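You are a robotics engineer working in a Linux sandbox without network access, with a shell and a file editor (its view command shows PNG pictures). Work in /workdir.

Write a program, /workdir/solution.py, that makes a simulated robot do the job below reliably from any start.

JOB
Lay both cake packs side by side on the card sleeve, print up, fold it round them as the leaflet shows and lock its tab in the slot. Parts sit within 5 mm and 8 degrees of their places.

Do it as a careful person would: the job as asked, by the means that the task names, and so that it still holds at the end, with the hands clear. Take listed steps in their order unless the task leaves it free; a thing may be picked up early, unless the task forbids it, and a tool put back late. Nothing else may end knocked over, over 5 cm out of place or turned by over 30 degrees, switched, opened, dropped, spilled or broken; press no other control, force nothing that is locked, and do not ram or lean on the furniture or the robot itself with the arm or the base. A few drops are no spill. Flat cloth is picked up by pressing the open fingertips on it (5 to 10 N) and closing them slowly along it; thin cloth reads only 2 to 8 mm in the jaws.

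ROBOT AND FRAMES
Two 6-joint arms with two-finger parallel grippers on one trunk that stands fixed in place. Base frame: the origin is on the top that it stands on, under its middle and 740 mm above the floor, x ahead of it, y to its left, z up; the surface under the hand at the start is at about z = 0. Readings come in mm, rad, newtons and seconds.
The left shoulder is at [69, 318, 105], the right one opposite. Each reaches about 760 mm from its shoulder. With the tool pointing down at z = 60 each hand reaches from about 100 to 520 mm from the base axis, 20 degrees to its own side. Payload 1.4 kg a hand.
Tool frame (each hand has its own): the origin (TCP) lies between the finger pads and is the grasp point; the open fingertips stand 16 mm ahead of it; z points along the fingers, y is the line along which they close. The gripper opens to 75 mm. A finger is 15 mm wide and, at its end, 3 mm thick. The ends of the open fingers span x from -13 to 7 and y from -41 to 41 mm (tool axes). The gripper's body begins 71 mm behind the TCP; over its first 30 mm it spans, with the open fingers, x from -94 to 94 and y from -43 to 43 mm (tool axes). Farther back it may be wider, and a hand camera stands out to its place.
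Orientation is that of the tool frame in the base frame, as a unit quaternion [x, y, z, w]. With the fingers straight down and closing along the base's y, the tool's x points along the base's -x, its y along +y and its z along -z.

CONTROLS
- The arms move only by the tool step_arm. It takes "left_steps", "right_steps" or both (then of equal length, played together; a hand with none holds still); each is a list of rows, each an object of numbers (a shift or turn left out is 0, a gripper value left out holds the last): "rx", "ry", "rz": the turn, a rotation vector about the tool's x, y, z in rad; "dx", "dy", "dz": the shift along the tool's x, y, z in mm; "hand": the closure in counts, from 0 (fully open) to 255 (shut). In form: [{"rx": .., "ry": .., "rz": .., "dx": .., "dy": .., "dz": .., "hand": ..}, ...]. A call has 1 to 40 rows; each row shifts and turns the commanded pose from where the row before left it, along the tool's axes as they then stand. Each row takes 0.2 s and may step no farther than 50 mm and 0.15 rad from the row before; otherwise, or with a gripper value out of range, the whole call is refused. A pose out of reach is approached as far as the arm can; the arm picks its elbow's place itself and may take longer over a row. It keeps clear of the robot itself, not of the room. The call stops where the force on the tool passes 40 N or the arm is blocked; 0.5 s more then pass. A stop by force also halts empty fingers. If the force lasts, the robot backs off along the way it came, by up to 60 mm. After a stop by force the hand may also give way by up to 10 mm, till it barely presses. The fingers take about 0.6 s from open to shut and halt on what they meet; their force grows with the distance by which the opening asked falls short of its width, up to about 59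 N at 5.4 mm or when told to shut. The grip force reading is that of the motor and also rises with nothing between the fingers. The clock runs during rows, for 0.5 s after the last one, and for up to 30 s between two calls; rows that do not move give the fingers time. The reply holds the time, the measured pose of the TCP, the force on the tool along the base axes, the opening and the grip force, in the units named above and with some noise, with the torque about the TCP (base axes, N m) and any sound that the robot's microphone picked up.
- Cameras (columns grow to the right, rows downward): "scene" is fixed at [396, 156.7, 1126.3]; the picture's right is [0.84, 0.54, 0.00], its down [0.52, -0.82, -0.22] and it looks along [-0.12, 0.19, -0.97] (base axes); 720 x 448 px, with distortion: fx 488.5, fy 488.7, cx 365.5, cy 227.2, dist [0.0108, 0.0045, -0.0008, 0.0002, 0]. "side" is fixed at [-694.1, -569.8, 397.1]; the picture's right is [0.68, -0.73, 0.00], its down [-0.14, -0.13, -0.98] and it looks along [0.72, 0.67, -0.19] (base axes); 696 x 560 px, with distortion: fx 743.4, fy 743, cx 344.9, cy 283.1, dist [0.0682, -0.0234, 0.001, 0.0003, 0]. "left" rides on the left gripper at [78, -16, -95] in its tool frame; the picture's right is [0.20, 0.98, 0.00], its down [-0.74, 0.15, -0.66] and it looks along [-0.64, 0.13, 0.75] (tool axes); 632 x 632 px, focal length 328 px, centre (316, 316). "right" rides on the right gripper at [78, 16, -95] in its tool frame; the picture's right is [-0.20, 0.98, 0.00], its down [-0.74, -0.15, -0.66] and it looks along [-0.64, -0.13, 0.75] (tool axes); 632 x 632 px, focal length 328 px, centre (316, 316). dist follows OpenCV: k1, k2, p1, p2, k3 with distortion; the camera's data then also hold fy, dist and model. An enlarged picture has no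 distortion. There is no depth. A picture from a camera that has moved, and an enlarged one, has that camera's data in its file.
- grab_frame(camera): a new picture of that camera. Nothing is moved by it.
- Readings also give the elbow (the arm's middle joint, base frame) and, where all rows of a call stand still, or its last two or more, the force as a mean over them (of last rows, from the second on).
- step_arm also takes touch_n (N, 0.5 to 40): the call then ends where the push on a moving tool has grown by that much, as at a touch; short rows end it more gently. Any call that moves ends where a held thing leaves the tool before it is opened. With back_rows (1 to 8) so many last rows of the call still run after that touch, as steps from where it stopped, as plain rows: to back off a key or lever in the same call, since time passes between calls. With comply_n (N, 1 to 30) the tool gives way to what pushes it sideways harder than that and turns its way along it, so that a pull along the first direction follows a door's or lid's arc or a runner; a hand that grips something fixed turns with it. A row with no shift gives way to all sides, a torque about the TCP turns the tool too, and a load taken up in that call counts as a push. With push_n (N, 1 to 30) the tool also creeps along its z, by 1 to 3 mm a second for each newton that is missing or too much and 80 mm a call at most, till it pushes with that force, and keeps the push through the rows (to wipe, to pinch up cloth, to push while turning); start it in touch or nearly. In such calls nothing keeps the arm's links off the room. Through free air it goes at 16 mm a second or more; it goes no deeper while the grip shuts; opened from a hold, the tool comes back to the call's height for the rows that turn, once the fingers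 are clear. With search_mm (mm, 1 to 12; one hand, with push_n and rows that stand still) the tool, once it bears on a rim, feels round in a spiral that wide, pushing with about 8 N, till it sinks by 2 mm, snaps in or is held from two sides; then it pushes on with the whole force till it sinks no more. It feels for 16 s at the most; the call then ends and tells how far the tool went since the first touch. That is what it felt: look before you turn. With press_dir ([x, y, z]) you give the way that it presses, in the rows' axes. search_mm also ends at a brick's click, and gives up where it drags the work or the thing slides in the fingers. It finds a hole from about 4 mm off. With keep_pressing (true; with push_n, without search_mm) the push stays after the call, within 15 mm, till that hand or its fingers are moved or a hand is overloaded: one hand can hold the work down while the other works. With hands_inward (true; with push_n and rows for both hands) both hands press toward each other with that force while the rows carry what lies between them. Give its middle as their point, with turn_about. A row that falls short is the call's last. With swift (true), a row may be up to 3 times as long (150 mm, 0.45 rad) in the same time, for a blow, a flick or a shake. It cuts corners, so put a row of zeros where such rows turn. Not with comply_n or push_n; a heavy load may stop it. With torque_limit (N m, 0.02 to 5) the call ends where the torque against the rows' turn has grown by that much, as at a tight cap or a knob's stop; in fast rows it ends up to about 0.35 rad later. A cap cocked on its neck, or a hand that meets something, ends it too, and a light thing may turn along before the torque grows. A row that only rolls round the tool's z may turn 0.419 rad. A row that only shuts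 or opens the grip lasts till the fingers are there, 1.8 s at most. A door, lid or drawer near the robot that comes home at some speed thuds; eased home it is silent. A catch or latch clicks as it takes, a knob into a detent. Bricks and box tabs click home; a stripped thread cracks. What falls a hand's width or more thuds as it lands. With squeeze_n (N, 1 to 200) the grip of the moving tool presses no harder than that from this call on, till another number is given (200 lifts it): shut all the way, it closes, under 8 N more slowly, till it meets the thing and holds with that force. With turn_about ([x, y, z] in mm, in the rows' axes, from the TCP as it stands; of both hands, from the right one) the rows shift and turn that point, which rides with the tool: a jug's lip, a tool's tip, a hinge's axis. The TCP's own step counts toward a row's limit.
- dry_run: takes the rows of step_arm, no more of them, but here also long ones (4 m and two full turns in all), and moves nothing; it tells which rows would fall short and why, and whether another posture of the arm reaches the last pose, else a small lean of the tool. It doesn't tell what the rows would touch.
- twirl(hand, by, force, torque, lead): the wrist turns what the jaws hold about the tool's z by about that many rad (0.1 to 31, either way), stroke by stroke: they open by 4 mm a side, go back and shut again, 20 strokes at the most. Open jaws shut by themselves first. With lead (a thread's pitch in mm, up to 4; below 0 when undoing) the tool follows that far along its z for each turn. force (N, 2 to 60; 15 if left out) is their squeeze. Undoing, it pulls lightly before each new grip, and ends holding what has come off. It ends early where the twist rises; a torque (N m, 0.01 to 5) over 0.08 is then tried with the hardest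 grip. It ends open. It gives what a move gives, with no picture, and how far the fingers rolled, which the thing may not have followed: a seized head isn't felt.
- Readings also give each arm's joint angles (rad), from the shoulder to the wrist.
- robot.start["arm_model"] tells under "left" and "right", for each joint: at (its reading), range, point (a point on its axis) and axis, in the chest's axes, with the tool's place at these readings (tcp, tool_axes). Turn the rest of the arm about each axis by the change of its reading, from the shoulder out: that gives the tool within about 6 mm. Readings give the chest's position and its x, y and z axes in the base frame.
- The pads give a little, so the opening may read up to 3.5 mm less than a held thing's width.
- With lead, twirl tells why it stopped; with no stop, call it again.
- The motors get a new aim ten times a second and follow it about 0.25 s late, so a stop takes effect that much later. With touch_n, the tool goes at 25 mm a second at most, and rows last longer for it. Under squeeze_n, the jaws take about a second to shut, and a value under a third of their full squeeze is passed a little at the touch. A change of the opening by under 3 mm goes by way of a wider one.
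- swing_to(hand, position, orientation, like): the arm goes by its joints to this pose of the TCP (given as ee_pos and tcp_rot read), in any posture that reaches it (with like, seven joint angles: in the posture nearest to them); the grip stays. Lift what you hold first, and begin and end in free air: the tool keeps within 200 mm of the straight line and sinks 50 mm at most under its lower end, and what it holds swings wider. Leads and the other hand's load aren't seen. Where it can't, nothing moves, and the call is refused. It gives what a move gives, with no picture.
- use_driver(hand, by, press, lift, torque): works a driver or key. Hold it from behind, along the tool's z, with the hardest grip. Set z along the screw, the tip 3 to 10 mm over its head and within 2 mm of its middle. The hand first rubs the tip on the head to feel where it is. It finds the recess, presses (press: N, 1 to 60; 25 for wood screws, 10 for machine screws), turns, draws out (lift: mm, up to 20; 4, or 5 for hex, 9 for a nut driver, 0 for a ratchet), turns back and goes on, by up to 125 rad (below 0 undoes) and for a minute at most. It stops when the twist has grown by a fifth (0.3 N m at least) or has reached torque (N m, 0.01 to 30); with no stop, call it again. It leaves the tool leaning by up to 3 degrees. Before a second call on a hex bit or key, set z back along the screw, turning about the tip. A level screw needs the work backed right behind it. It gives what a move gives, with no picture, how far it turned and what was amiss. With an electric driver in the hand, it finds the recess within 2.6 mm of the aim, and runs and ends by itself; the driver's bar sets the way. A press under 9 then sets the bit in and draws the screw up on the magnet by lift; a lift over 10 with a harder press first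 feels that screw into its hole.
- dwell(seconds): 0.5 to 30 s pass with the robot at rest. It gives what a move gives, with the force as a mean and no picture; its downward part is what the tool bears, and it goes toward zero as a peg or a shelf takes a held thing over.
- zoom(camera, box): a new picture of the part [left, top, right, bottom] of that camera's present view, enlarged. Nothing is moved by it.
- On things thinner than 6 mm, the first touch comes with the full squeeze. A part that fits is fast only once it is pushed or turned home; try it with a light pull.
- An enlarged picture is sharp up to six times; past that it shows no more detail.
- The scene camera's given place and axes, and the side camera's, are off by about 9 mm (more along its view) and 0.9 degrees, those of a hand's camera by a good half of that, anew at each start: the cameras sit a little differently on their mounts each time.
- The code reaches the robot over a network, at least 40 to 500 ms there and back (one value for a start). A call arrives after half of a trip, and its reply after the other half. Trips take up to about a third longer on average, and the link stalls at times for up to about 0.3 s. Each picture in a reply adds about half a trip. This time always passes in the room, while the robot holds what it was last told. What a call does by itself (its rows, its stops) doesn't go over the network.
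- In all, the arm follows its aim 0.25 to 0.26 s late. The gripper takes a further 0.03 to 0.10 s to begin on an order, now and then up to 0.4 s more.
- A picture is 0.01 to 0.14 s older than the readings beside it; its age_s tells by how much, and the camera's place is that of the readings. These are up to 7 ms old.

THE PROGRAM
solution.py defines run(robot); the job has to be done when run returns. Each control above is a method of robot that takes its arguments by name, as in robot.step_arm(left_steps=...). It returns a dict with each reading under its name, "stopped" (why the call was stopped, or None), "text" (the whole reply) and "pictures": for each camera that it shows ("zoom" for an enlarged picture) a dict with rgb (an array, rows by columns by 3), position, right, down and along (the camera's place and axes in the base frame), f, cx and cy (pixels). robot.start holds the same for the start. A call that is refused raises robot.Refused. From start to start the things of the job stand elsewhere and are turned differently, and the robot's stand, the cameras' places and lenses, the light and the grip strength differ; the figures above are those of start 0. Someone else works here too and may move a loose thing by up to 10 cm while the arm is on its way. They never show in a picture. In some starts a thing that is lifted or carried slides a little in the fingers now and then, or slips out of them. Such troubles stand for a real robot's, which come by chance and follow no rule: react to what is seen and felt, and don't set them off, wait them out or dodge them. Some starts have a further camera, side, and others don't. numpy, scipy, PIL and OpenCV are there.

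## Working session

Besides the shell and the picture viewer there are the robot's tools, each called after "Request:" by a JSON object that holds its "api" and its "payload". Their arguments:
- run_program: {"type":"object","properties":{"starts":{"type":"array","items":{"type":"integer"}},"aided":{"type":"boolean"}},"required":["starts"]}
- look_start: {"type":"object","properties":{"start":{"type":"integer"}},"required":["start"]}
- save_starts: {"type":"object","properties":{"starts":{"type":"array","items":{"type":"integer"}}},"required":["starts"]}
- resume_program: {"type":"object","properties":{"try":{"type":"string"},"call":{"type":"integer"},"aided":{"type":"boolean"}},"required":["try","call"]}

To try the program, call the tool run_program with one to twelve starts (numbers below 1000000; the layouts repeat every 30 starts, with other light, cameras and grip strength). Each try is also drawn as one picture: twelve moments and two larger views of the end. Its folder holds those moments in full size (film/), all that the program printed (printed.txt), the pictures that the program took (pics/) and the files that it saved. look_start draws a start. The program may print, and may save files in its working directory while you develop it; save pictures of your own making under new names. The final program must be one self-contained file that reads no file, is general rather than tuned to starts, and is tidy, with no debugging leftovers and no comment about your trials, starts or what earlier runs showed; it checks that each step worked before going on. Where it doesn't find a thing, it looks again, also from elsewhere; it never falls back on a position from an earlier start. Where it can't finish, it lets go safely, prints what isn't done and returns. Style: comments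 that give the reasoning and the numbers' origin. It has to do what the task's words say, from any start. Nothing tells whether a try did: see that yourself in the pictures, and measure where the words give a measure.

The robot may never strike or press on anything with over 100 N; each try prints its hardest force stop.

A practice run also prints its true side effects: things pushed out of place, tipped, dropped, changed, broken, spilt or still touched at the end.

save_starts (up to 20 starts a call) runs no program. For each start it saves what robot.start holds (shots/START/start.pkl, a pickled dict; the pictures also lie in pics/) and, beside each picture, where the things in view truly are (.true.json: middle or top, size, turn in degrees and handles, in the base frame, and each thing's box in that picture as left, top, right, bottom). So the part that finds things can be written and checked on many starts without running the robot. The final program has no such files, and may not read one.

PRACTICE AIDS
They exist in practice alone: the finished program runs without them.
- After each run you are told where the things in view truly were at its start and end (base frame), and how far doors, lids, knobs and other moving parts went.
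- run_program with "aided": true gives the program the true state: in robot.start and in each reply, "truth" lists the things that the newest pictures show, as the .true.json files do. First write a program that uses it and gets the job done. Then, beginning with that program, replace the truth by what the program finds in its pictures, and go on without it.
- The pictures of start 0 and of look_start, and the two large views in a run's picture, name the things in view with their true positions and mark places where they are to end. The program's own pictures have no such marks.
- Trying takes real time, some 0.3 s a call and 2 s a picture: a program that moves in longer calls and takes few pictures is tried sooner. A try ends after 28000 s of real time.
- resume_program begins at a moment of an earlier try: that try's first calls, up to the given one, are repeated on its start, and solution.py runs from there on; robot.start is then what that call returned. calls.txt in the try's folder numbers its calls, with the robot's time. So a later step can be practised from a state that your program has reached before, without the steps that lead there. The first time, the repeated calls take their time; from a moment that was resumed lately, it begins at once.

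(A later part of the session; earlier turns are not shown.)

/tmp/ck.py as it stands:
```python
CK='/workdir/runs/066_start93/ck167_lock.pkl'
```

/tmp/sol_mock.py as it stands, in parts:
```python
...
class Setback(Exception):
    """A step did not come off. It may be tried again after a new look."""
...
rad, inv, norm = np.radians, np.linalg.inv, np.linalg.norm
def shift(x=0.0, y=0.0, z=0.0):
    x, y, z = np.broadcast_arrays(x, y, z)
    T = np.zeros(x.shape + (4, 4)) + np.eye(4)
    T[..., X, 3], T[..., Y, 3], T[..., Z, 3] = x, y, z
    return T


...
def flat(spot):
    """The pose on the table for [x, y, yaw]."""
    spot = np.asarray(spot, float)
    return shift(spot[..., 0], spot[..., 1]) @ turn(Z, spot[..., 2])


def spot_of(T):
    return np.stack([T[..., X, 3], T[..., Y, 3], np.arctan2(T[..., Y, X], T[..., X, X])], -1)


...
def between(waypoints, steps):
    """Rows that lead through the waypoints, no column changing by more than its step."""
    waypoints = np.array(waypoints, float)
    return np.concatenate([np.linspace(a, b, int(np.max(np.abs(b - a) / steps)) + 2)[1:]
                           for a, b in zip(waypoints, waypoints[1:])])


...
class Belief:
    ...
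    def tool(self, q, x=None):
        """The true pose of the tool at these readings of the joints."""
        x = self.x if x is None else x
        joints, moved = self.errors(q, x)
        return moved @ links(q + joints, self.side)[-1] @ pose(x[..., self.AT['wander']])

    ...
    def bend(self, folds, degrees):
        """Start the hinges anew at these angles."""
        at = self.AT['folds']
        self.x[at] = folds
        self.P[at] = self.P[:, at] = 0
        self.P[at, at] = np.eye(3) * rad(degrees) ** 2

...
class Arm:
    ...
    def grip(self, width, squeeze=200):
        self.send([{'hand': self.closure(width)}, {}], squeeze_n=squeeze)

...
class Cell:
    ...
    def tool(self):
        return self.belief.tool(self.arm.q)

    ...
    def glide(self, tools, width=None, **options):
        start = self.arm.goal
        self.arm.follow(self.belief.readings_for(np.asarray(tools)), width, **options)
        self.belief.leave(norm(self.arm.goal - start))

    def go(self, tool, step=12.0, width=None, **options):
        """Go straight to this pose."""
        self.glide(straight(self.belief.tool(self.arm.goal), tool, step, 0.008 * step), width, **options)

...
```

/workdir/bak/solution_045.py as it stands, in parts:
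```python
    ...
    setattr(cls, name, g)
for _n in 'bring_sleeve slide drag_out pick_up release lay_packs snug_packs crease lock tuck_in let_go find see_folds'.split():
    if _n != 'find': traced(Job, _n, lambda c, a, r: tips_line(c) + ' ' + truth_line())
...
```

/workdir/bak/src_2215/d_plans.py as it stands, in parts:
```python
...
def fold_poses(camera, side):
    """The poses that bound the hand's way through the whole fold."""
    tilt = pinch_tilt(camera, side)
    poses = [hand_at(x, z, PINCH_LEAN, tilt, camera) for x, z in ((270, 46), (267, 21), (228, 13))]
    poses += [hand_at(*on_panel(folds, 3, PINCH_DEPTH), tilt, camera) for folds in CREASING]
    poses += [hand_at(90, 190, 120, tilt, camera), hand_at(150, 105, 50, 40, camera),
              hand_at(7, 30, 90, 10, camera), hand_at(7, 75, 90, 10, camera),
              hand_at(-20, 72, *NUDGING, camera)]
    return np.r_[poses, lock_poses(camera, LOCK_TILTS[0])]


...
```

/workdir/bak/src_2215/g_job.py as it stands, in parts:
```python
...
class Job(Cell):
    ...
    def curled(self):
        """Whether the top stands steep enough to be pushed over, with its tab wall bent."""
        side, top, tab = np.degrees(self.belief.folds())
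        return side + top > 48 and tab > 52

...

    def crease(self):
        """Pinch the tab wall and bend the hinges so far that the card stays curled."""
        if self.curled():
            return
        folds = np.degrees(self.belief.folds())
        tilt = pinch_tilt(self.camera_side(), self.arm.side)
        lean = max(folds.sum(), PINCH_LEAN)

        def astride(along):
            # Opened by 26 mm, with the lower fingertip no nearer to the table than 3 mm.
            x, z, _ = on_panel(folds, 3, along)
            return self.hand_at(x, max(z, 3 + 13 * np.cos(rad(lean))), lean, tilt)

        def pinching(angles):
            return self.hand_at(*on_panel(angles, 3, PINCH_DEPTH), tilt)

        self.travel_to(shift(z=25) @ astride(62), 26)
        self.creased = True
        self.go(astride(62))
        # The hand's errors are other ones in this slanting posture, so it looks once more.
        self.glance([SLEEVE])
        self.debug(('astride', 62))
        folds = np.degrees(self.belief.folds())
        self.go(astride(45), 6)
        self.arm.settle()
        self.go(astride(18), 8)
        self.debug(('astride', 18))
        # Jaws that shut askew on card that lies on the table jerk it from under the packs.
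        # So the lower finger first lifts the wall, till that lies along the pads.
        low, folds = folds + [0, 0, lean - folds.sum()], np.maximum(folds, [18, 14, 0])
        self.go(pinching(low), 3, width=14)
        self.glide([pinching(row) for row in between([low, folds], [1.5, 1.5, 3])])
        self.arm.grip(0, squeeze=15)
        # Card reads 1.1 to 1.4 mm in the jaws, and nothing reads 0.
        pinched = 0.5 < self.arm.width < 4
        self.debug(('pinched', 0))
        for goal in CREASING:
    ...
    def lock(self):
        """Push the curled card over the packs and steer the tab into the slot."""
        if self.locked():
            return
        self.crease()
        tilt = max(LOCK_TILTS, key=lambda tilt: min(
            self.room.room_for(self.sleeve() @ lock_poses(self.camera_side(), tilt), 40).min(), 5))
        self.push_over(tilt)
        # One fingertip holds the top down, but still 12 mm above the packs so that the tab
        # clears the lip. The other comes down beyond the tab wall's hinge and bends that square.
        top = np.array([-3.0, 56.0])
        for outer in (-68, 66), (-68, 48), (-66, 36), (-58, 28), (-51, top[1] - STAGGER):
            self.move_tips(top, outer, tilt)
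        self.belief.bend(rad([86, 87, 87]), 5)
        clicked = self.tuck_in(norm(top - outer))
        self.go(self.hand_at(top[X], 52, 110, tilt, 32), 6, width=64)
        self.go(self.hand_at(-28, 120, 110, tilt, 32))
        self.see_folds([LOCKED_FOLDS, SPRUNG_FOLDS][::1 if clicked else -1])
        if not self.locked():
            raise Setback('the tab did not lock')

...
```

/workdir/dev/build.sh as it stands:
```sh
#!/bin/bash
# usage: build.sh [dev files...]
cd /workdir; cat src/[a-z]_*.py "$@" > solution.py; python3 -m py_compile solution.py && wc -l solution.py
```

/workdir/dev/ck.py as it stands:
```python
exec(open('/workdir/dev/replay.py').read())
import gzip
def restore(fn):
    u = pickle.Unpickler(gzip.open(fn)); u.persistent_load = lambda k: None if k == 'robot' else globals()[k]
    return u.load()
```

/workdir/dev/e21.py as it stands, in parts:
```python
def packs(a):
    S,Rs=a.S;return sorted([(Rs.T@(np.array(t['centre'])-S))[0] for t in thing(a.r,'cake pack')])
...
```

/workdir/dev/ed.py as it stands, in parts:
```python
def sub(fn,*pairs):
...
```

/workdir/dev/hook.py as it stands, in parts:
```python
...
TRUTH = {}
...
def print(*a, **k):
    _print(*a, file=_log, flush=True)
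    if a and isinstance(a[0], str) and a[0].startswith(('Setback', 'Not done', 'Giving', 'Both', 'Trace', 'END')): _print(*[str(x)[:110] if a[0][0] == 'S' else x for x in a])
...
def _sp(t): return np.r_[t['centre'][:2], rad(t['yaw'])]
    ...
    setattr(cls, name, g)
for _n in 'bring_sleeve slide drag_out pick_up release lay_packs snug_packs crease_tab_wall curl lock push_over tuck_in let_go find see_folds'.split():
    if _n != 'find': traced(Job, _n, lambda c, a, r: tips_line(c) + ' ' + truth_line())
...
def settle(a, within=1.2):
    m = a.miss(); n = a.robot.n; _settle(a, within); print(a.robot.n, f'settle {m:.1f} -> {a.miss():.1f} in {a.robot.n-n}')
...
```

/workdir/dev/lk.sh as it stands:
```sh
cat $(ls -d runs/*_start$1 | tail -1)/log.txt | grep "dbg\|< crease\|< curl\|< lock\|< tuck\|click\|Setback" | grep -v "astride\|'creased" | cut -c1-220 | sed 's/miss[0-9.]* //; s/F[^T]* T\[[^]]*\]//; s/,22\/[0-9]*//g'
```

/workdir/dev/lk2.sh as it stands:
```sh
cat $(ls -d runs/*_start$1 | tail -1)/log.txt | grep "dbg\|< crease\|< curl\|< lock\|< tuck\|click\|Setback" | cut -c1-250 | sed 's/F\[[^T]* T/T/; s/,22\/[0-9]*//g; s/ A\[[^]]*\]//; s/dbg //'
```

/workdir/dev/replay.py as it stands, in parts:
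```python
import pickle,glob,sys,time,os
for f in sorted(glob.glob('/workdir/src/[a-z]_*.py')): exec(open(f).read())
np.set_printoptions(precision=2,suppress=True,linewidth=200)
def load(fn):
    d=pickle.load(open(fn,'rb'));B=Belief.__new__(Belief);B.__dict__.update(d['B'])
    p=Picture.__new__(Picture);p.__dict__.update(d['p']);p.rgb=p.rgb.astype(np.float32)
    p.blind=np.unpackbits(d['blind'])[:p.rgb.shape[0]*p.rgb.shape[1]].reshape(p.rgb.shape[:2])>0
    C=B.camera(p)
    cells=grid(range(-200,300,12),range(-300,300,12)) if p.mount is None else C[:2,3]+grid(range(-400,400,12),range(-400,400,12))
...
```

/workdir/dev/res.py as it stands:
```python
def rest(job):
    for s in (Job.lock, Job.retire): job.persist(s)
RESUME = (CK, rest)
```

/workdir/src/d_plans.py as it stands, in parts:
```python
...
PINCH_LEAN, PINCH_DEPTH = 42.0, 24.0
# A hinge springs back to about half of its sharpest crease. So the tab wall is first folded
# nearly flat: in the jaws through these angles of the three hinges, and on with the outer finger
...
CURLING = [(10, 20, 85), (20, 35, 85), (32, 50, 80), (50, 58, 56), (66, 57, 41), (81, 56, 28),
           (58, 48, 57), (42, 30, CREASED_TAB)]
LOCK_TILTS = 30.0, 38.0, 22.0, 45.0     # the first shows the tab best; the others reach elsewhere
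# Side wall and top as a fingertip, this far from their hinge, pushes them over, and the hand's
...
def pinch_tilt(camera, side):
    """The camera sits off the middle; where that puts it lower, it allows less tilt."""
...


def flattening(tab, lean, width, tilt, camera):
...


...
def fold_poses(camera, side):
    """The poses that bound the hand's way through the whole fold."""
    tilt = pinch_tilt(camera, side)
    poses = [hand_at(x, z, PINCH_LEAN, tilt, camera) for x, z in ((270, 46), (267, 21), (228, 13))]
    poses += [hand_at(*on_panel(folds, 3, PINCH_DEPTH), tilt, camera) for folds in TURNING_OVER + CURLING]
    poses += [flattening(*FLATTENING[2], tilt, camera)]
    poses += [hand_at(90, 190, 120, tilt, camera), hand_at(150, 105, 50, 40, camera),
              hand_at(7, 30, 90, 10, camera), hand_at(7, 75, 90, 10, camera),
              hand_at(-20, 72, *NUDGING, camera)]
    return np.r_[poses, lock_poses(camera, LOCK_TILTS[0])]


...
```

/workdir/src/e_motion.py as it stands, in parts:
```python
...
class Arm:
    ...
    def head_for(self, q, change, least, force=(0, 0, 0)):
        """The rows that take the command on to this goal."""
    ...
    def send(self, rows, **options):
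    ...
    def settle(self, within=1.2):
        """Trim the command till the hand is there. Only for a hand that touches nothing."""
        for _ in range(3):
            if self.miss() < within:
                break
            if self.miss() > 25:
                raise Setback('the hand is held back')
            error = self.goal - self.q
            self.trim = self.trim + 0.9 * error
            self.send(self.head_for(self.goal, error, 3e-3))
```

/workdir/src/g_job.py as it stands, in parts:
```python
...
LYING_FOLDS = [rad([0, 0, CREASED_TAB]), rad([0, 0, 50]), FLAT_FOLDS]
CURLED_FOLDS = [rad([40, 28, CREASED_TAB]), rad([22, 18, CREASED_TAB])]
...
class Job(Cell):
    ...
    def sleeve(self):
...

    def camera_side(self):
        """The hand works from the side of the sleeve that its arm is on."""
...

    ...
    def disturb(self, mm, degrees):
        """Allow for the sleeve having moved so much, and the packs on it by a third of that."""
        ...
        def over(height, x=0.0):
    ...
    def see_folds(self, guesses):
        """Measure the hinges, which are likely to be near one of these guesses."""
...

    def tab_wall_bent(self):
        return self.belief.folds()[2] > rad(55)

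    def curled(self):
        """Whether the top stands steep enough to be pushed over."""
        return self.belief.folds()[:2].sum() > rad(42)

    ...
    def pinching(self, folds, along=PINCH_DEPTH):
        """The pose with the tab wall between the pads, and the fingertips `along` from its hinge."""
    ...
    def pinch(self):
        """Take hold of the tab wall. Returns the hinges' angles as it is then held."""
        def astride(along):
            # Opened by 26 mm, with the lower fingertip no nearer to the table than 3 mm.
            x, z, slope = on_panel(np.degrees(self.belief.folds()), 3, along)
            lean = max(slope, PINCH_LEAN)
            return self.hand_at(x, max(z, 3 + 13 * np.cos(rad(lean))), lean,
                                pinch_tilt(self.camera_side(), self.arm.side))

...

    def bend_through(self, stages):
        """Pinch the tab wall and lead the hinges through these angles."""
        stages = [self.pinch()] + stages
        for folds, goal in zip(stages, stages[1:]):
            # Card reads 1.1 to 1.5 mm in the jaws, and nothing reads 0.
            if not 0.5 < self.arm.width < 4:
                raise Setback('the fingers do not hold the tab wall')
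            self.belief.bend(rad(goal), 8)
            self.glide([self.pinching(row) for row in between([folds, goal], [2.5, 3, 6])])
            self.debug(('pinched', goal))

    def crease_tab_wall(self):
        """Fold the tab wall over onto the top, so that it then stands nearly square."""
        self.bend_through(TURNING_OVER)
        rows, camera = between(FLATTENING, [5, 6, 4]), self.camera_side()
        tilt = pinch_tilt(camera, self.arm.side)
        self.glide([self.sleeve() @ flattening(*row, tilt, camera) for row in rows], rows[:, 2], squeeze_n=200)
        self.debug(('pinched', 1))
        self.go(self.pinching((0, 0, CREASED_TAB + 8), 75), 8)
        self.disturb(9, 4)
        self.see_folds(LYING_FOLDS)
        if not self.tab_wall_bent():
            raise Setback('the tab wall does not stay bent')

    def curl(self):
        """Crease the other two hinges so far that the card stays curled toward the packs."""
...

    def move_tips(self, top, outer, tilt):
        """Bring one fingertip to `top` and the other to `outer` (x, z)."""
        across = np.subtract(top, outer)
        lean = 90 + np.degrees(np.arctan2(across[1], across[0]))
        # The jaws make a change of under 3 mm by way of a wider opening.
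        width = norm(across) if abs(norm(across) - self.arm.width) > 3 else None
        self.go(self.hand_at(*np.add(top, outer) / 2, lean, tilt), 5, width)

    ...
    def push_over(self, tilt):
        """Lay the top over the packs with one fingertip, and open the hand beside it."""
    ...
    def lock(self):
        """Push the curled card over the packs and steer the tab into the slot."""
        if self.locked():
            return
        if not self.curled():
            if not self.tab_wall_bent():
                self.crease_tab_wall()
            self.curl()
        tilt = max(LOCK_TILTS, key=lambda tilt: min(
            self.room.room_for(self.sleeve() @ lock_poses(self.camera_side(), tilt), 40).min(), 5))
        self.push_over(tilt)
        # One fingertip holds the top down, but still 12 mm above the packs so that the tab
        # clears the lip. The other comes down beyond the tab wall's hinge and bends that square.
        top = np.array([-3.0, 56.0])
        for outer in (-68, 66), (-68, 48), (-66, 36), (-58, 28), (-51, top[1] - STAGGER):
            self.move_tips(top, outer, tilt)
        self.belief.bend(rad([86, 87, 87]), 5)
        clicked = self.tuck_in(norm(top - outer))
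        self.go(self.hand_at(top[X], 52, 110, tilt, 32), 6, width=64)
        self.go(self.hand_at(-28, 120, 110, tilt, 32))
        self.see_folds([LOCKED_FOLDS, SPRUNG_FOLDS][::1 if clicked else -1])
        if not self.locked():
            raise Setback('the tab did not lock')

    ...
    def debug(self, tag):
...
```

```bash
cd /workdir && for d in runs/066_* runs/072_*; do echo -n "${d#runs/}: "; grep "see hand.* no\[[0-9]" $d/log.txt | sed 's/ see hand.* ok\[[^]]*\] no/:/; s/\] .*/]/' | tr '\n' ' ' | cut -c1-170; echo; done; for s in 102 105 106 107; do echo == $s; bash dev/lk2.sh $s | sed 's/ FNone//; s/ miss[0-9.]*//' | sed -n '/astride/,/< curl/p' | grep -v "(20, 35\|(10, 20\|(58, 48\|(42, 30\|(4, 4\|(5, 5\|(50, 58\|(66, 57" | cut -c1-130; done
```

```text
066_start86: 
066_start87: 
066_start88: 
066_start89: 
066_start90: 
066_start91: 
066_start92: 
066_start93: 
066_start94: 84:[2] 

066_start95: 31:[2] 

066_start96: 
066_start97: 
072_start100: 
072_start101: 
072_start102: 
072_start103: 62:[2] 64:[2] 73:[2] 107:[2] 119:[2] 121:[2] 124:[2] 

072_start104: 39:[2] 46:[2] 55:[2] 57:[2] 67:[2] 143:[2] 145:[2] 199:[2] 202:[2] 204:[2] 

072_start105: 
072_start106: 
072_start107: 
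072_start108: 
072_start109: 19:[2] 

072_start98: 
072_start99: 12:[1] 

== 102
147 ('astride', 62) B[261.9   1.   31.2] w26.0 T[372 468 120] f[0, 0, 20] P(-20.1,1.2) P(35.5,1.5)
152 ('astride', 18) B[204.9  -0.   93.2] w13.9 T[373 466 120] f[14, 12, 25] P(-19.2,0.7) P(36.3,1.0)
154 ('pinched', 0) B[209.7   0.2  90.1] w1.2 T[375 462 120] f[15, 12, 24] P(-19.7,-0.2) P(35.0,0.6)
160 ('pinched', (1, 1, 135)) B[192.4  -0.7  23.3] w1.2 T[369 478 119] tilt1 f[0, 0, 137] P(-19.2,0.4 tilt1) P(36.3,1.6 tilt1)
162 ('pinched', 1) B[183.7  -2.   25.4] w26.0 T[369 479 119] f[0, 0, 117] P(-19.2,0.4) P(36.3,1.6)
165 < crease_tab_wall B[ 29.6  42.  114.4] w75.0 T[369 479 119] f[0, 0, 82] P(-20.1,0.9) P(36.3,1.6)
168 ('astride', 62) B[213.7  -0.8  65.4] w26.0 T[369 479 119] f[0, 0, 82] P(-20.1,0.9) P(36.3,1.6)
176 ('astride', 18) B[203.2  -1.   29. ] w26.0 T[369 479 119] f[0, 0, 82] P(-20.1,0.9) P(36.3,1.6)
178 ('pinched', 0) B[215.5  -1.6  26.6] w1.6 T[369 479 119] f[0, 0, 80] P(-19.2,0.4) P(36.3,1.6)
184 ('pinched', (32, 50, 80)) B[ 91.9   0.5 137.9] w1.6 T[376 467 120] f[52, 15, 96] P(-20.1,1.2) P(35.5,1.5)
190 ('pinched', (81, 56, 28)) B[-33.6   0.2 121.5] w1.6 T[381 454 120] f[53, 77, 35] P(-20.6,0.3) P(35.0,0.6)
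198 < curl B[60.6 88.1 76.8] w75.0 T[371 471 119] f[21, 33, 80] P(-19.7,-0.5) P(35.0,1.2)
== 105
150 ('astride', 62) B[259.7  -0.2  27. ] w26.2 T[440 542 130] f[0, 0, 20] P(33.3,0.8) P(-20.5,-1.1)
156 ('astride', 18) B[203.7   1.3  93. ] w14.4 T[441 541 131] f[15, 11, 24] P(33.3,0.2) P(-20.5,-0.7)
158 ('pinched', 0) B[209.    1.4  88.7] w1.5 T[442 540 131] f[15, 13, 23] P(33.3,0.2) P(-20.5,-0.7)
164 ('pinched', (1, 1, 135)) B[190.2   0.8  21.3] w1.5 T[440 546 131] f[0, 0, 135] P(34.0,1.0) P(-19.8,0.0)
166 ('pinched', 1) B[181.9   1.3  22.5] w26.2 T[443 543 132] f[1, -1, 96] P(33.2,1.0) P(-19.8,0.4)
169 < crease_tab_wall B[ 34.8  37.2 108.6] w74.9 T[443 543 132] f[2, 0, 78] P(33.2,1.0) P(-19.8,0.4)
172 ('astride', 62) B[209.9  -0.4  71.2] w26.2 T[443 543 132] f[2, 0, 78] P(33.2,1.0) P(-19.8,0.4)
178 ('astride', 18) B[201.9  -0.4  32.6] w26.2 T[443 543 132] f[2, 0, 78] P(33.2,1.0) P(-19.8,0.4)
180 ('pinched', 0) B[214.6  -1.8  30.8] w1.5 T[442 544 132] f[1, 1, 77] P(36.8,0.5) P(-13.5,0.0)
186 ('pinched', (32, 50, 80)) B[ 91.5   0.6 141.6] w1.5 T[448 539 134] f[54, 15, 93] P(35.3,0.6) P(-14.1,-0.2)
192 ('pinched', (81, 56, 28)) B[-34.2  -0.6 123.5] w1.5 T[447 537 133] f[74, 60, 31] P(35.4,-0.2) P(-14.9,0.2)
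200 < curl B[60.9 90.4 76.3] w74.9 T[448 537 132] f[32, 28, 76] P(35.4,0.4) P(-14.9,-0.1)
== 106
200 ('astride', 62) B[260.9   0.3  28.5] w26.3 T[338 343 107] f[0, 0, 19] P(35.7,0.6) P(-18.0,-0.8)
208 ('astride', 18) B[178.2   4.6  91.1] w14.3 T[344 323 108] f[16, 12, 21] P(34.8,0.3) P(-18.3,-1.4)
210 ('pinched', 0) B[182.4   5.6  86.3] w1.5 T[346 320 108] tilt1 f[19, 11, 15] P(35.1,1.2 tilt1) P(-19.3,-1.1 tilt1)
216 ('pinched', (1, 1, 135)) B[180.5   1.5  14.6] w1.5 T[331 328 103] tilt1 f[0, 0, 136] P(35.2,1.1 tilt1) P(-19.6,-0.6 tilt1)
218 ('pinched', 1) B[154.1   9.1   9.4] w26.0 T[330 328 104] f[0, 0, 172] P(35.2,0.5) P(-18.9,-1.5)
221 < crease_tab_wall B[ 55.4  45.  106.5] w74.9 T[330 328 104] f[4, 0, 98] P(35.2,0.5) P(-18.9,-1.5)
224 ('astride', 62) B[185.4   0.3  69.1] w26.0 T[330 328 104] f[4, 0, 98] P(35.2,0.5) P(-18.9,-1.5)
232 ('astride', 18) B[193.7   0.8  33.5] w26.0 T[330 328 104] f[4, 0, 98] P(35.2,0.5) P(-18.9,-1.5)
234 ('pinched', 0) B[205.4   0.   36.2] w1.5 T[330 328 104] f[4, 0, 97] P(35.2,0.5) P(-18.9,-1.5)
240 ('pinched', (32, 50, 80)) B[ 88.3   0.1 137.2] w1.5 T[337 309 105] f[53, 12, 98] P(35.2,-0.1) P(-18.9,-1.1)
246 ('pinched', (81, 56, 28)) B[-34.2   0.2 126.3] w1.5 T[338 307 104] f[67, 62, 38] P(35.4,1.5) P(-18.9,-1.5)
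254 < curl B[15.3 55.4 84.6] w75.0 T[333 323 104] f[32, 24, 82] P(34.2,0.7) P(-19.6,-0.3)
== 107
167 ('astride', 62) B[264.    0.7  29.4] w25.6 T[443 485 124] f[0, 0, 19] P(-19.7,1.2) P(32.4,-0.2)
173 ('astride', 18) B[203.1   1.3  94.3] w14.8 T[443 484 124] f[15, 12, 24] P(-18.9,0.7) P(33.3,-0.7)
175 ('pinched', 0) B[207.2   2.8  90.6] w1.8 T[444 484 124] f[18, 12, 21] P(-21.1,0.9) P(31.6,0.4)
181 ('pinched', (1, 1, 135)) B[192.    1.   19.4] w1.8 T[444 487 124] f[0, 1, 135] P(-20.5,1.8) P(32.2,1.2)
183 ('pinched', 1) B[183.   -0.3  22.4] w25.6 T[452 475 124] f[2, 0, 78] P(-19.7,1.2) P(32.4,-0.2)
Setback: the tab wall does not stay bent
193 ('astride', 62) B[229.5  -3.9  72.3] w25.6 T[452 475 124] f[3, 0, 70] P(-19.7,1.2) P(32.4,-0.2)
197 ('astride', 18) B[209.7  -0.7  37.7] w25.6 T[452 475 124] f[3, 0, 70] P(-19.7,1.2) P(32.4,-0.2)
199 ('pinched', 0) B[220.3   1.3  29.8] w1.1 T[455 473 124] f[4, -1, 61] P(-17.7,2.3) P(33.6,1.5)
205 ('pinched', (32, 50, 80)) B[ 93.7   1.4 141.8] w1.1 T[462 470 126] f[53, 20, 90] P(-18.2,2.1) P(33.4,1.7)
211 ('pinched', (81, 56, 28)) B[-32.8  -0.6 124.3] w1.1 T[461 468 126] f[81, 53, 32] P(-18.2,2.1) P(33.6,0.3)
219 < curl B[62.5 92.9 73.6] w74.9 T[461 468 125] f[36, 26, 70] P(-17.4,1.2) P(34.4,0.3)
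```

```bash
cd /workdir && ls runs/072_start105/ck* runs/072_start102/ck* | tr '\n' ' '; grep -n "see \|astride\|settle\|travel" runs/072_start106/log.txt | sed -n '/^[0-9]*:19[5-9]/,/^[0-9]*:210/p' | cut -c1-200 | head -12; grep -A1 "^18[3-9] see\|^19[0-3] see" runs/072_start107/log.txt | cut -c1-170
cat > /tmp/res2.py <<'E'
def rest(job):
    a = job.arm; grip = a.grip
    class Stop(Exception): pass
    def stop(w, squeeze=200): raise Stop
    a.grip = stop
    try: job.pinch()
    except Stop: pass
    a.grip = grip
    home = job.belief.tool(a.goal)
    def state():
        job.robot.grab_frame(camera='scene'); S = flat(_sp(TRUTH['card sleeve']))
        return S, np.array(sorted(spot_of(inv(S) @ flat(_sp(t)))[:2].tolist() for t in TRUTH['packs']))
    V = dict(v0=lambda: grip(0, 15), v1=lambda: (grip(4.5, 15), grip(0, 15)), v2=lambda: grip(0, 6), v4=lambda: (grip(5), grip(0.6)), v6=lambda: (grip(4), grip(0, 15)))
    S0, P0 = state()
    for rep in range(4):
        for name, f in V.items():
            dx = [2.5, -2.5][rep % 2] * [1, -1][list(V).index(name) % 2]
            home = shift(*(S0[:3, X] * dx)) @ home
            job.go(home, 3); a.settle(0.8)
            f(); w = a.width; gf = job.robot.last.get(a.name + '_grip_force')
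            grip(14, 15); grip(26)
            S1, P1 = state()
            print('dbg', name, dx, 'w', w, gf, 'sleeve', spot_of(inv(S0) @ S1) * [1, 1, 57.3], 'packs', (P1 - P0).ravel())
            S0, P0 = S1, P1
RESUME = (CK, rest)
E
echo "CK='$(ls /workdir/runs/072_start105/ck*_curl.pkl)'" > /tmp/ck.py; cat /tmp/ck.py; dev/build.sh dev/hook.py /tmp/ck.py /tmp/res2.py
```

```text
runs/072_start102/ck010_bring_sleeve.pkl runs/072_start102/ck098_lay_packs.pkl runs/072_start102/ck133_snug_packs.pkl runs/072_start102/ck144_lock.pkl runs/072_start102/ck165_curl.pkl runs/072_start102/ck198_push_over.pkl runs/072_start102/ck210_tuck_in.pkl runs/072_start105/ck010_bring_sleeve.pkl runs/072_start105/ck092_lay_packs.pkl runs/072_start105/ck135_snug_packs.pkl runs/072_start105/ck147_lock.pkl runs/072_start105/ck169_curl.pkl runs/072_start105/ck200_push_over.pkl runs/072_start105/ck212_tuck_in.pkl 234:197 see hand [0, 1, 2] ok[0, 1, 2] no[] [113  66  52]/[118  67  52] 0.5s jump[-1.9 -0.1  0.6] B[336 349 107] f[ 0  0 19] P(35.3,-0.0,22/90) P(-18.0,-1.3,22/87)
239:198 travel miss 1.6 lag [-3.2  3.5 -5.6  2.1 -2.5  3.6] head [-1  1 -1  1 -1 -1] err [-2.5  1.2 -3.1 -2.7 -0.1  5.9]
240:200 see hand [0] ok[0] no[] [59  0  0]/[63  0  0] 0.2s jump[-0.2  0.8 -4. ] B[336 350 107] f[ 0  0 19] P(35.3,-0.0,22/90) P(-18.0,-1.3,22/87)
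242:200 dbg ('astride', 62) B[260.9   0.3  28.5] A[278.2   0.1   8.8] w26.3 miss1.3 FNone T[338 343 107] f[0, 0, 19] P(35.7,0.6,22/91) P(-18.0,-0.8,22/88)
243:204 settle 11.4 -> 20.6 in 3
244:208 dbg ('astride', 18) B[178.2   4.6  91.1] A[188.5   4.9  81.2] w14.3 miss27.5 FNone T[344 323 108] f[16, 12, 21] P(34.8,0.3,22/90) P(-18.3,-1.4,22/87)
251:220 travel miss 2.8 lag [  0.6   7.6 -13.7   9.    2.8   1.8] head [ 1  1 -1  1  1  1] err [ -2.3   3.7 -11.2   5.   -2.5  -1.1]
252:221 see hand [0, 1, 2] ok[0, 1, 2] no[] [97 64 57]/[102  64  57] 0.6s jump[12.1 -5.2  1.8] B[330 333 104] f[ 4  0 96] P(36.1,0.7,22/90) P(-18.6,-0.9,22/90)
257:222 travel miss 0.9 lag [-0.7  0.6 -0.1 -4.4  1.8  1.1] head [-1 -1  1 -1  1 -1] err [ 0.2  3.3 -1.4 -0.9 -3.3  3. ]
258:224 see hand [0] ok[0] no[] [87  0  0]/[88  0  0] 0.2s jump[-2.  -0.2 -1.2] B[330 334 104] f[ 5  0 96] P(36.1,0.8,22/90) P(-18.5,-0.7,22/89)
260:224 dbg ('astride', 62) B[185.4   0.3  69.1] A[211.    0.1  73.7] w26.0 miss0.9 FNone T[330 328 104] f[4, 0, 98] P(35.2,0.5,22/90) P(-18.9,-1.5,22/90)
261:228 settle 1.5 -> 0.8 in 3
186 see hand [0, 1, 2] ok[0, 1, 2] no[] [129  57  64]/[150  61  64] 0.5s jump[18.7  1.2  2.1] B[461 475 124] f[ 3  0 36] P(35.5,-0.0,22/90) P(-17.2,0.6,22/88)
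        T[452 475 124] f[3, 0, 70] P(-19.7,1.2,22/88) P(32.4,-0.2,22/90)
--
190 see hand [0, 1, 2] ok[0, 1, 2] no[] [95 57 57]/[103  66  57] 0.5s jump[ 0.5 -1.1  0.4] B[461 475 125] f[ 4 -1 59] P(35.7,-0.1,22/90) P(-16.6,1.0,22/88)
        T[452 475 124] f[3, 0, 70] P(-19.7,1.2,22/88) P(32.4,-0.2,22/90)
--
193 see hand [0] ok[0] no[] [59  0  0]/[72  0  0] 0.5s jump[ 0.9 -1.5  0.4] B[461 475 125] f[ 4 -1 61] P(35.9,0.1,22/89) P(-16.3,1.4,22/88)
        T[452 475 124] f[3, 0, 70] P(-19.7,1.2,22/88) P(32.4,-0.2,22/90)
CK='/workdir/runs/072_start105/ck169_curl.pkl'
2327 solution.py
```

```bash
cd /workdir && cp -r src bak/src_B && python3 - <<'E'
import sys; sys.path.insert(0,'dev')
from ed import sub
sub('src/d_plans.py',
(('# A hinge springs back to about half','LOCK_TILTS ='),
'''# A hinge springs back to about half of its sharpest crease. So the side wall is first stood up
# and the top begun; then the tab wall is turned over. These are the three hinges' angles,
# whose sum is the hand's lean: 165 degrees at the most.
CREASING = [(30, 28, 65), (48, 42, 62), (62, 49, 52), (74, 53, 38), (85, 55, 25), (60, 45, 58),
            (40, 28, 88), (20, 12, 113), (1, 1, 135)]
# The outer finger alone presses it on, nearly flat: the wall's angle, the lean and the opening.
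FLATTENING = [(135, 135, 2), (150, 100, 26), (163, 100, 26), (120, 100, 26)]
CREASED_TAB = 79.0
RELEASING = [(0, 0, 105), (14, 10, 92), (26, 20, 85), (38, 28, CREASED_TAB)]
'''),
('TURNING_OVER + CURLING]','CREASING]'))
sub('src/g_job.py',
(('    def bend_through(','    def move_tips('),
'''    def crease(self):
        """Bend the hinges so far that the card stays curled toward the packs."""
        stages = [self.pinch()] + CREASING
        for folds, goal in zip(stages, stages[1:]):
            # Card reads 1.1 to 1.8 mm in the jaws, and nothing reads 0.
            if not 0.5 < self.arm.width < 4:
                raise Setback('the fingers do not hold the tab wall')
            self.belief.bend(rad(goal), 8)
            self.glide([self.pinching(row) for row in between([folds, goal], [2.5, 3, 6])])
            self.debug(('pinched', goal))
        rows, camera = between(FLATTENING, [5, 6, 4]), self.camera_side()
        tilt = pinch_tilt(camera, self.arm.side)
        self.glide([self.sleeve() @ flattening(*row, tilt, camera) for row in rows[:10]], rows[:10, 2], squeeze_n=200)
        self.debug(('pinched', 1))
        self.glide([self.sleeve() @ flattening(*row, tilt, camera) for row in rows[10:]], rows[10:, 2], squeeze_n=200)
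        self.debug(('pinched', 2))
        # The card rises with the open hand, which keeps it from flicking up.
        self.go(self.pinching(RELEASING[0]), 4)
        self.debug(('pinched', 3))
        for a, b in zip(RELEASING, RELEASING[1:]):
            self.glide([self.pinching(row) for row in between([a, b], [2.5, 3, 6])])
            self.debug(('pinched', b))
        self.go(self.pinching(RELEASING[-1], 75), 8)
        self.disturb(9, 4)
        self.see_folds(CURLED_FOLDS + LYING_FOLDS[:1])
        if not self.curled():
            raise Setback('the card does not stay curled')

'''),
('''            if not self.tab_wall_bent():
                self.crease_tab_wall()
            self.curl()
''','''            self.crease()
'''),
('''    def tab_wall_bent(self):
        return self.belief.folds()[2] > rad(55)

''',''),
('''        """Whether the top stands steep enough to be pushed over."""
        return self.belief.folds()[:2].sum() > rad(42)''','''        """Whether the top stands steep enough to be pushed over, with its tab wall bent."""
        side, top, tab = np.degrees(self.belief.folds())
        return side + top > 42 and tab > 52'''),
('no nearer to the table than 3 mm','no nearer to the table than 5.5 mm'),('max(z, 3 + 13','max(z, 5.5 + 13'),
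('''        self.push_over(tilt)
''','''        self.push_over(tilt)
        # If the side wall still leans out, the fingertip drags the top on: 0.76 mm for each degree.
        drag = np.clip(0.76 * (91 - np.degrees(self.belief.folds()[0])), 0, 9)
        if drag:
            self.go(shift(*self.sleeve()[:3, X] * -drag) @ self.belief.tool(self.arm.goal), 2)
            self.debug(('square', 2))
'''),
('top = np.array([-3.0, 56.0])','top = np.array([-3.0 - drag, 56.0])'))
sub('src/e_motion.py',
(('        for _ in range(3):\n            if self.miss() < within',None),'''        for _ in range(3):
            miss, trim, error = self.miss(), self.trim, self.goal - self.q
            if miss < within:
                break
            self.trim = trim + 0.9 * error
            self.send(self.head_for(self.goal, error, 3e-3))
            # A hand that comes no nearer is touching something after all.
            if self.miss() > max(0.8 * miss, 6):
                self.trim = trim
                self.send(self.head_for(self.goal, error, 3e-3))
                raise Setback('the hand is held back')
'''))
s=open('dev/hook.py').read()
s=s.replace("crease_tab_wall curl lock","crease lock")
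open('dev/hook.py','w').write(s)
E
grep -h "settle" runs/066_*/log.txt runs/072_*/log.txt | awk '$3>6 || $5>4' | sort -k3 -n | tr '\n' ';'
echo "CK='/workdir/runs/072_start102/ck144_lock.pkl'" > /tmp/ck.py; dev/build.sh dev/hook.py /tmp/ck.py dev/res.py
```

```text
28 settle 2.0 -> 4.1 in 3;99 settle 5.9 -> 6.8 in 3;24 settle 8.1 -> 1.0 in 3;23 settle 8.2 -> 0.7 in 2;204 settle 11.4 -> 20.6 in 3;2302 solution.py
```

Request:
{"api": "resume_program", "payload": {"try": "072_start102", "call": 144, "aided": true}}

```text
start 102: the program ran to its end; ended at 985 s after 467 calls; force stops 0; side effects: sleeve end is still touched; picture: runs/073_start102/film.png
truly, at the start (base frame, mm): card sleeve middle [225.0, 228.0, 1.0], turned -155.0 degrees; cake pack middle [374.0, 334.0, 20.0], turned -141.0 degrees; cake pack middle [353.0, 557.0, 20.0], turned -180.0 degrees; twin pack leaflet middle [422.0, 89.0, 133.0], turned -117.0 degrees; card sleeve side wall middle [150.0, 193.0, 1.0], turned to -0.0 degrees (shut 90.0, open 0.0); card sleeve top panel middle [82.0, 161.0, 1.0], turned to -0.0 degrees (shut 90.0, open 0.0)
truly, at the end (base frame, mm): card sleeve middle [452.0, 379.0, 1.0], turned 125.0 degrees; cake pack middle [457.0, 364.0, 22.0], turned -145.0 degrees; cake pack middle [428.0, 405.0, 22.0], turned -145.0 degrees; card sleeve tab wall middle [436.0, 402.0, 146.0], turned to 54.5 degrees (shut 90.0, open 0.0); card sleeve top panel middle [414.0, 432.0, 89.0], turned to 48.4 degrees (shut 90.0, open 0.0); card sleeve side wall middle [410.0, 437.0, 20.0], turned to 60.1 degrees (shut 90.0, open 0.0); twin pack leaflet middle [489.0, 38.0, 133.0], turned -132.0 degrees
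truly, parts that move: card sleeve side wall turns from 90 (shut) to 0 (open) degrees: -0 at the start, -0 to 89.3 on the way, 60.1 at the end; card sleeve top panel turns from 90 (shut) to 0 (open) degrees: -0 at the start, -1.2 to 77.5 on the way, 48.4 at the end; card sleeve tab wall turns from 90 (shut) to 0 (open) degrees: 20 at the start, 19.6 to 159.6 on the way, 54.5 at the end
Setback: the card does not stay curled
Setback: the card does not stay curled
Setback: the card does not stay curled
Setback: the card does not stay curled
Setback: the card does not stay curled
Setback: the card does not stay curled
Setback: the card does not stay curled
Setback: the card does not stay curled
Setback: the card does not stay curled
Setback: the hand cannot reach that far
Traceback (most recent call last):
  File "solution.py", line 2294, in run
    RESUME[1](job)
    ~~~~~~~~~^^^^^
  File "solution.py", line 2301, in rest
    for s in (Job.lock, Job.retire): job.persist(s)
                                     ~~~~~~~~~~~^^^
  File "solution.py", line 2119, in persist
    raise Setback('it kept going wrong')
<run_path>.Setback: it kept going wrong

END 611 calls 1475s T[452 379 125] f[60, 48, 54] P(-15.2,4.5,22/90) P(35.1,4.7,22/90) | B[455 379 125] f[74 53 38] P(-14.5,4.5,22/89) P(35.9,4.2,22/89)
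```

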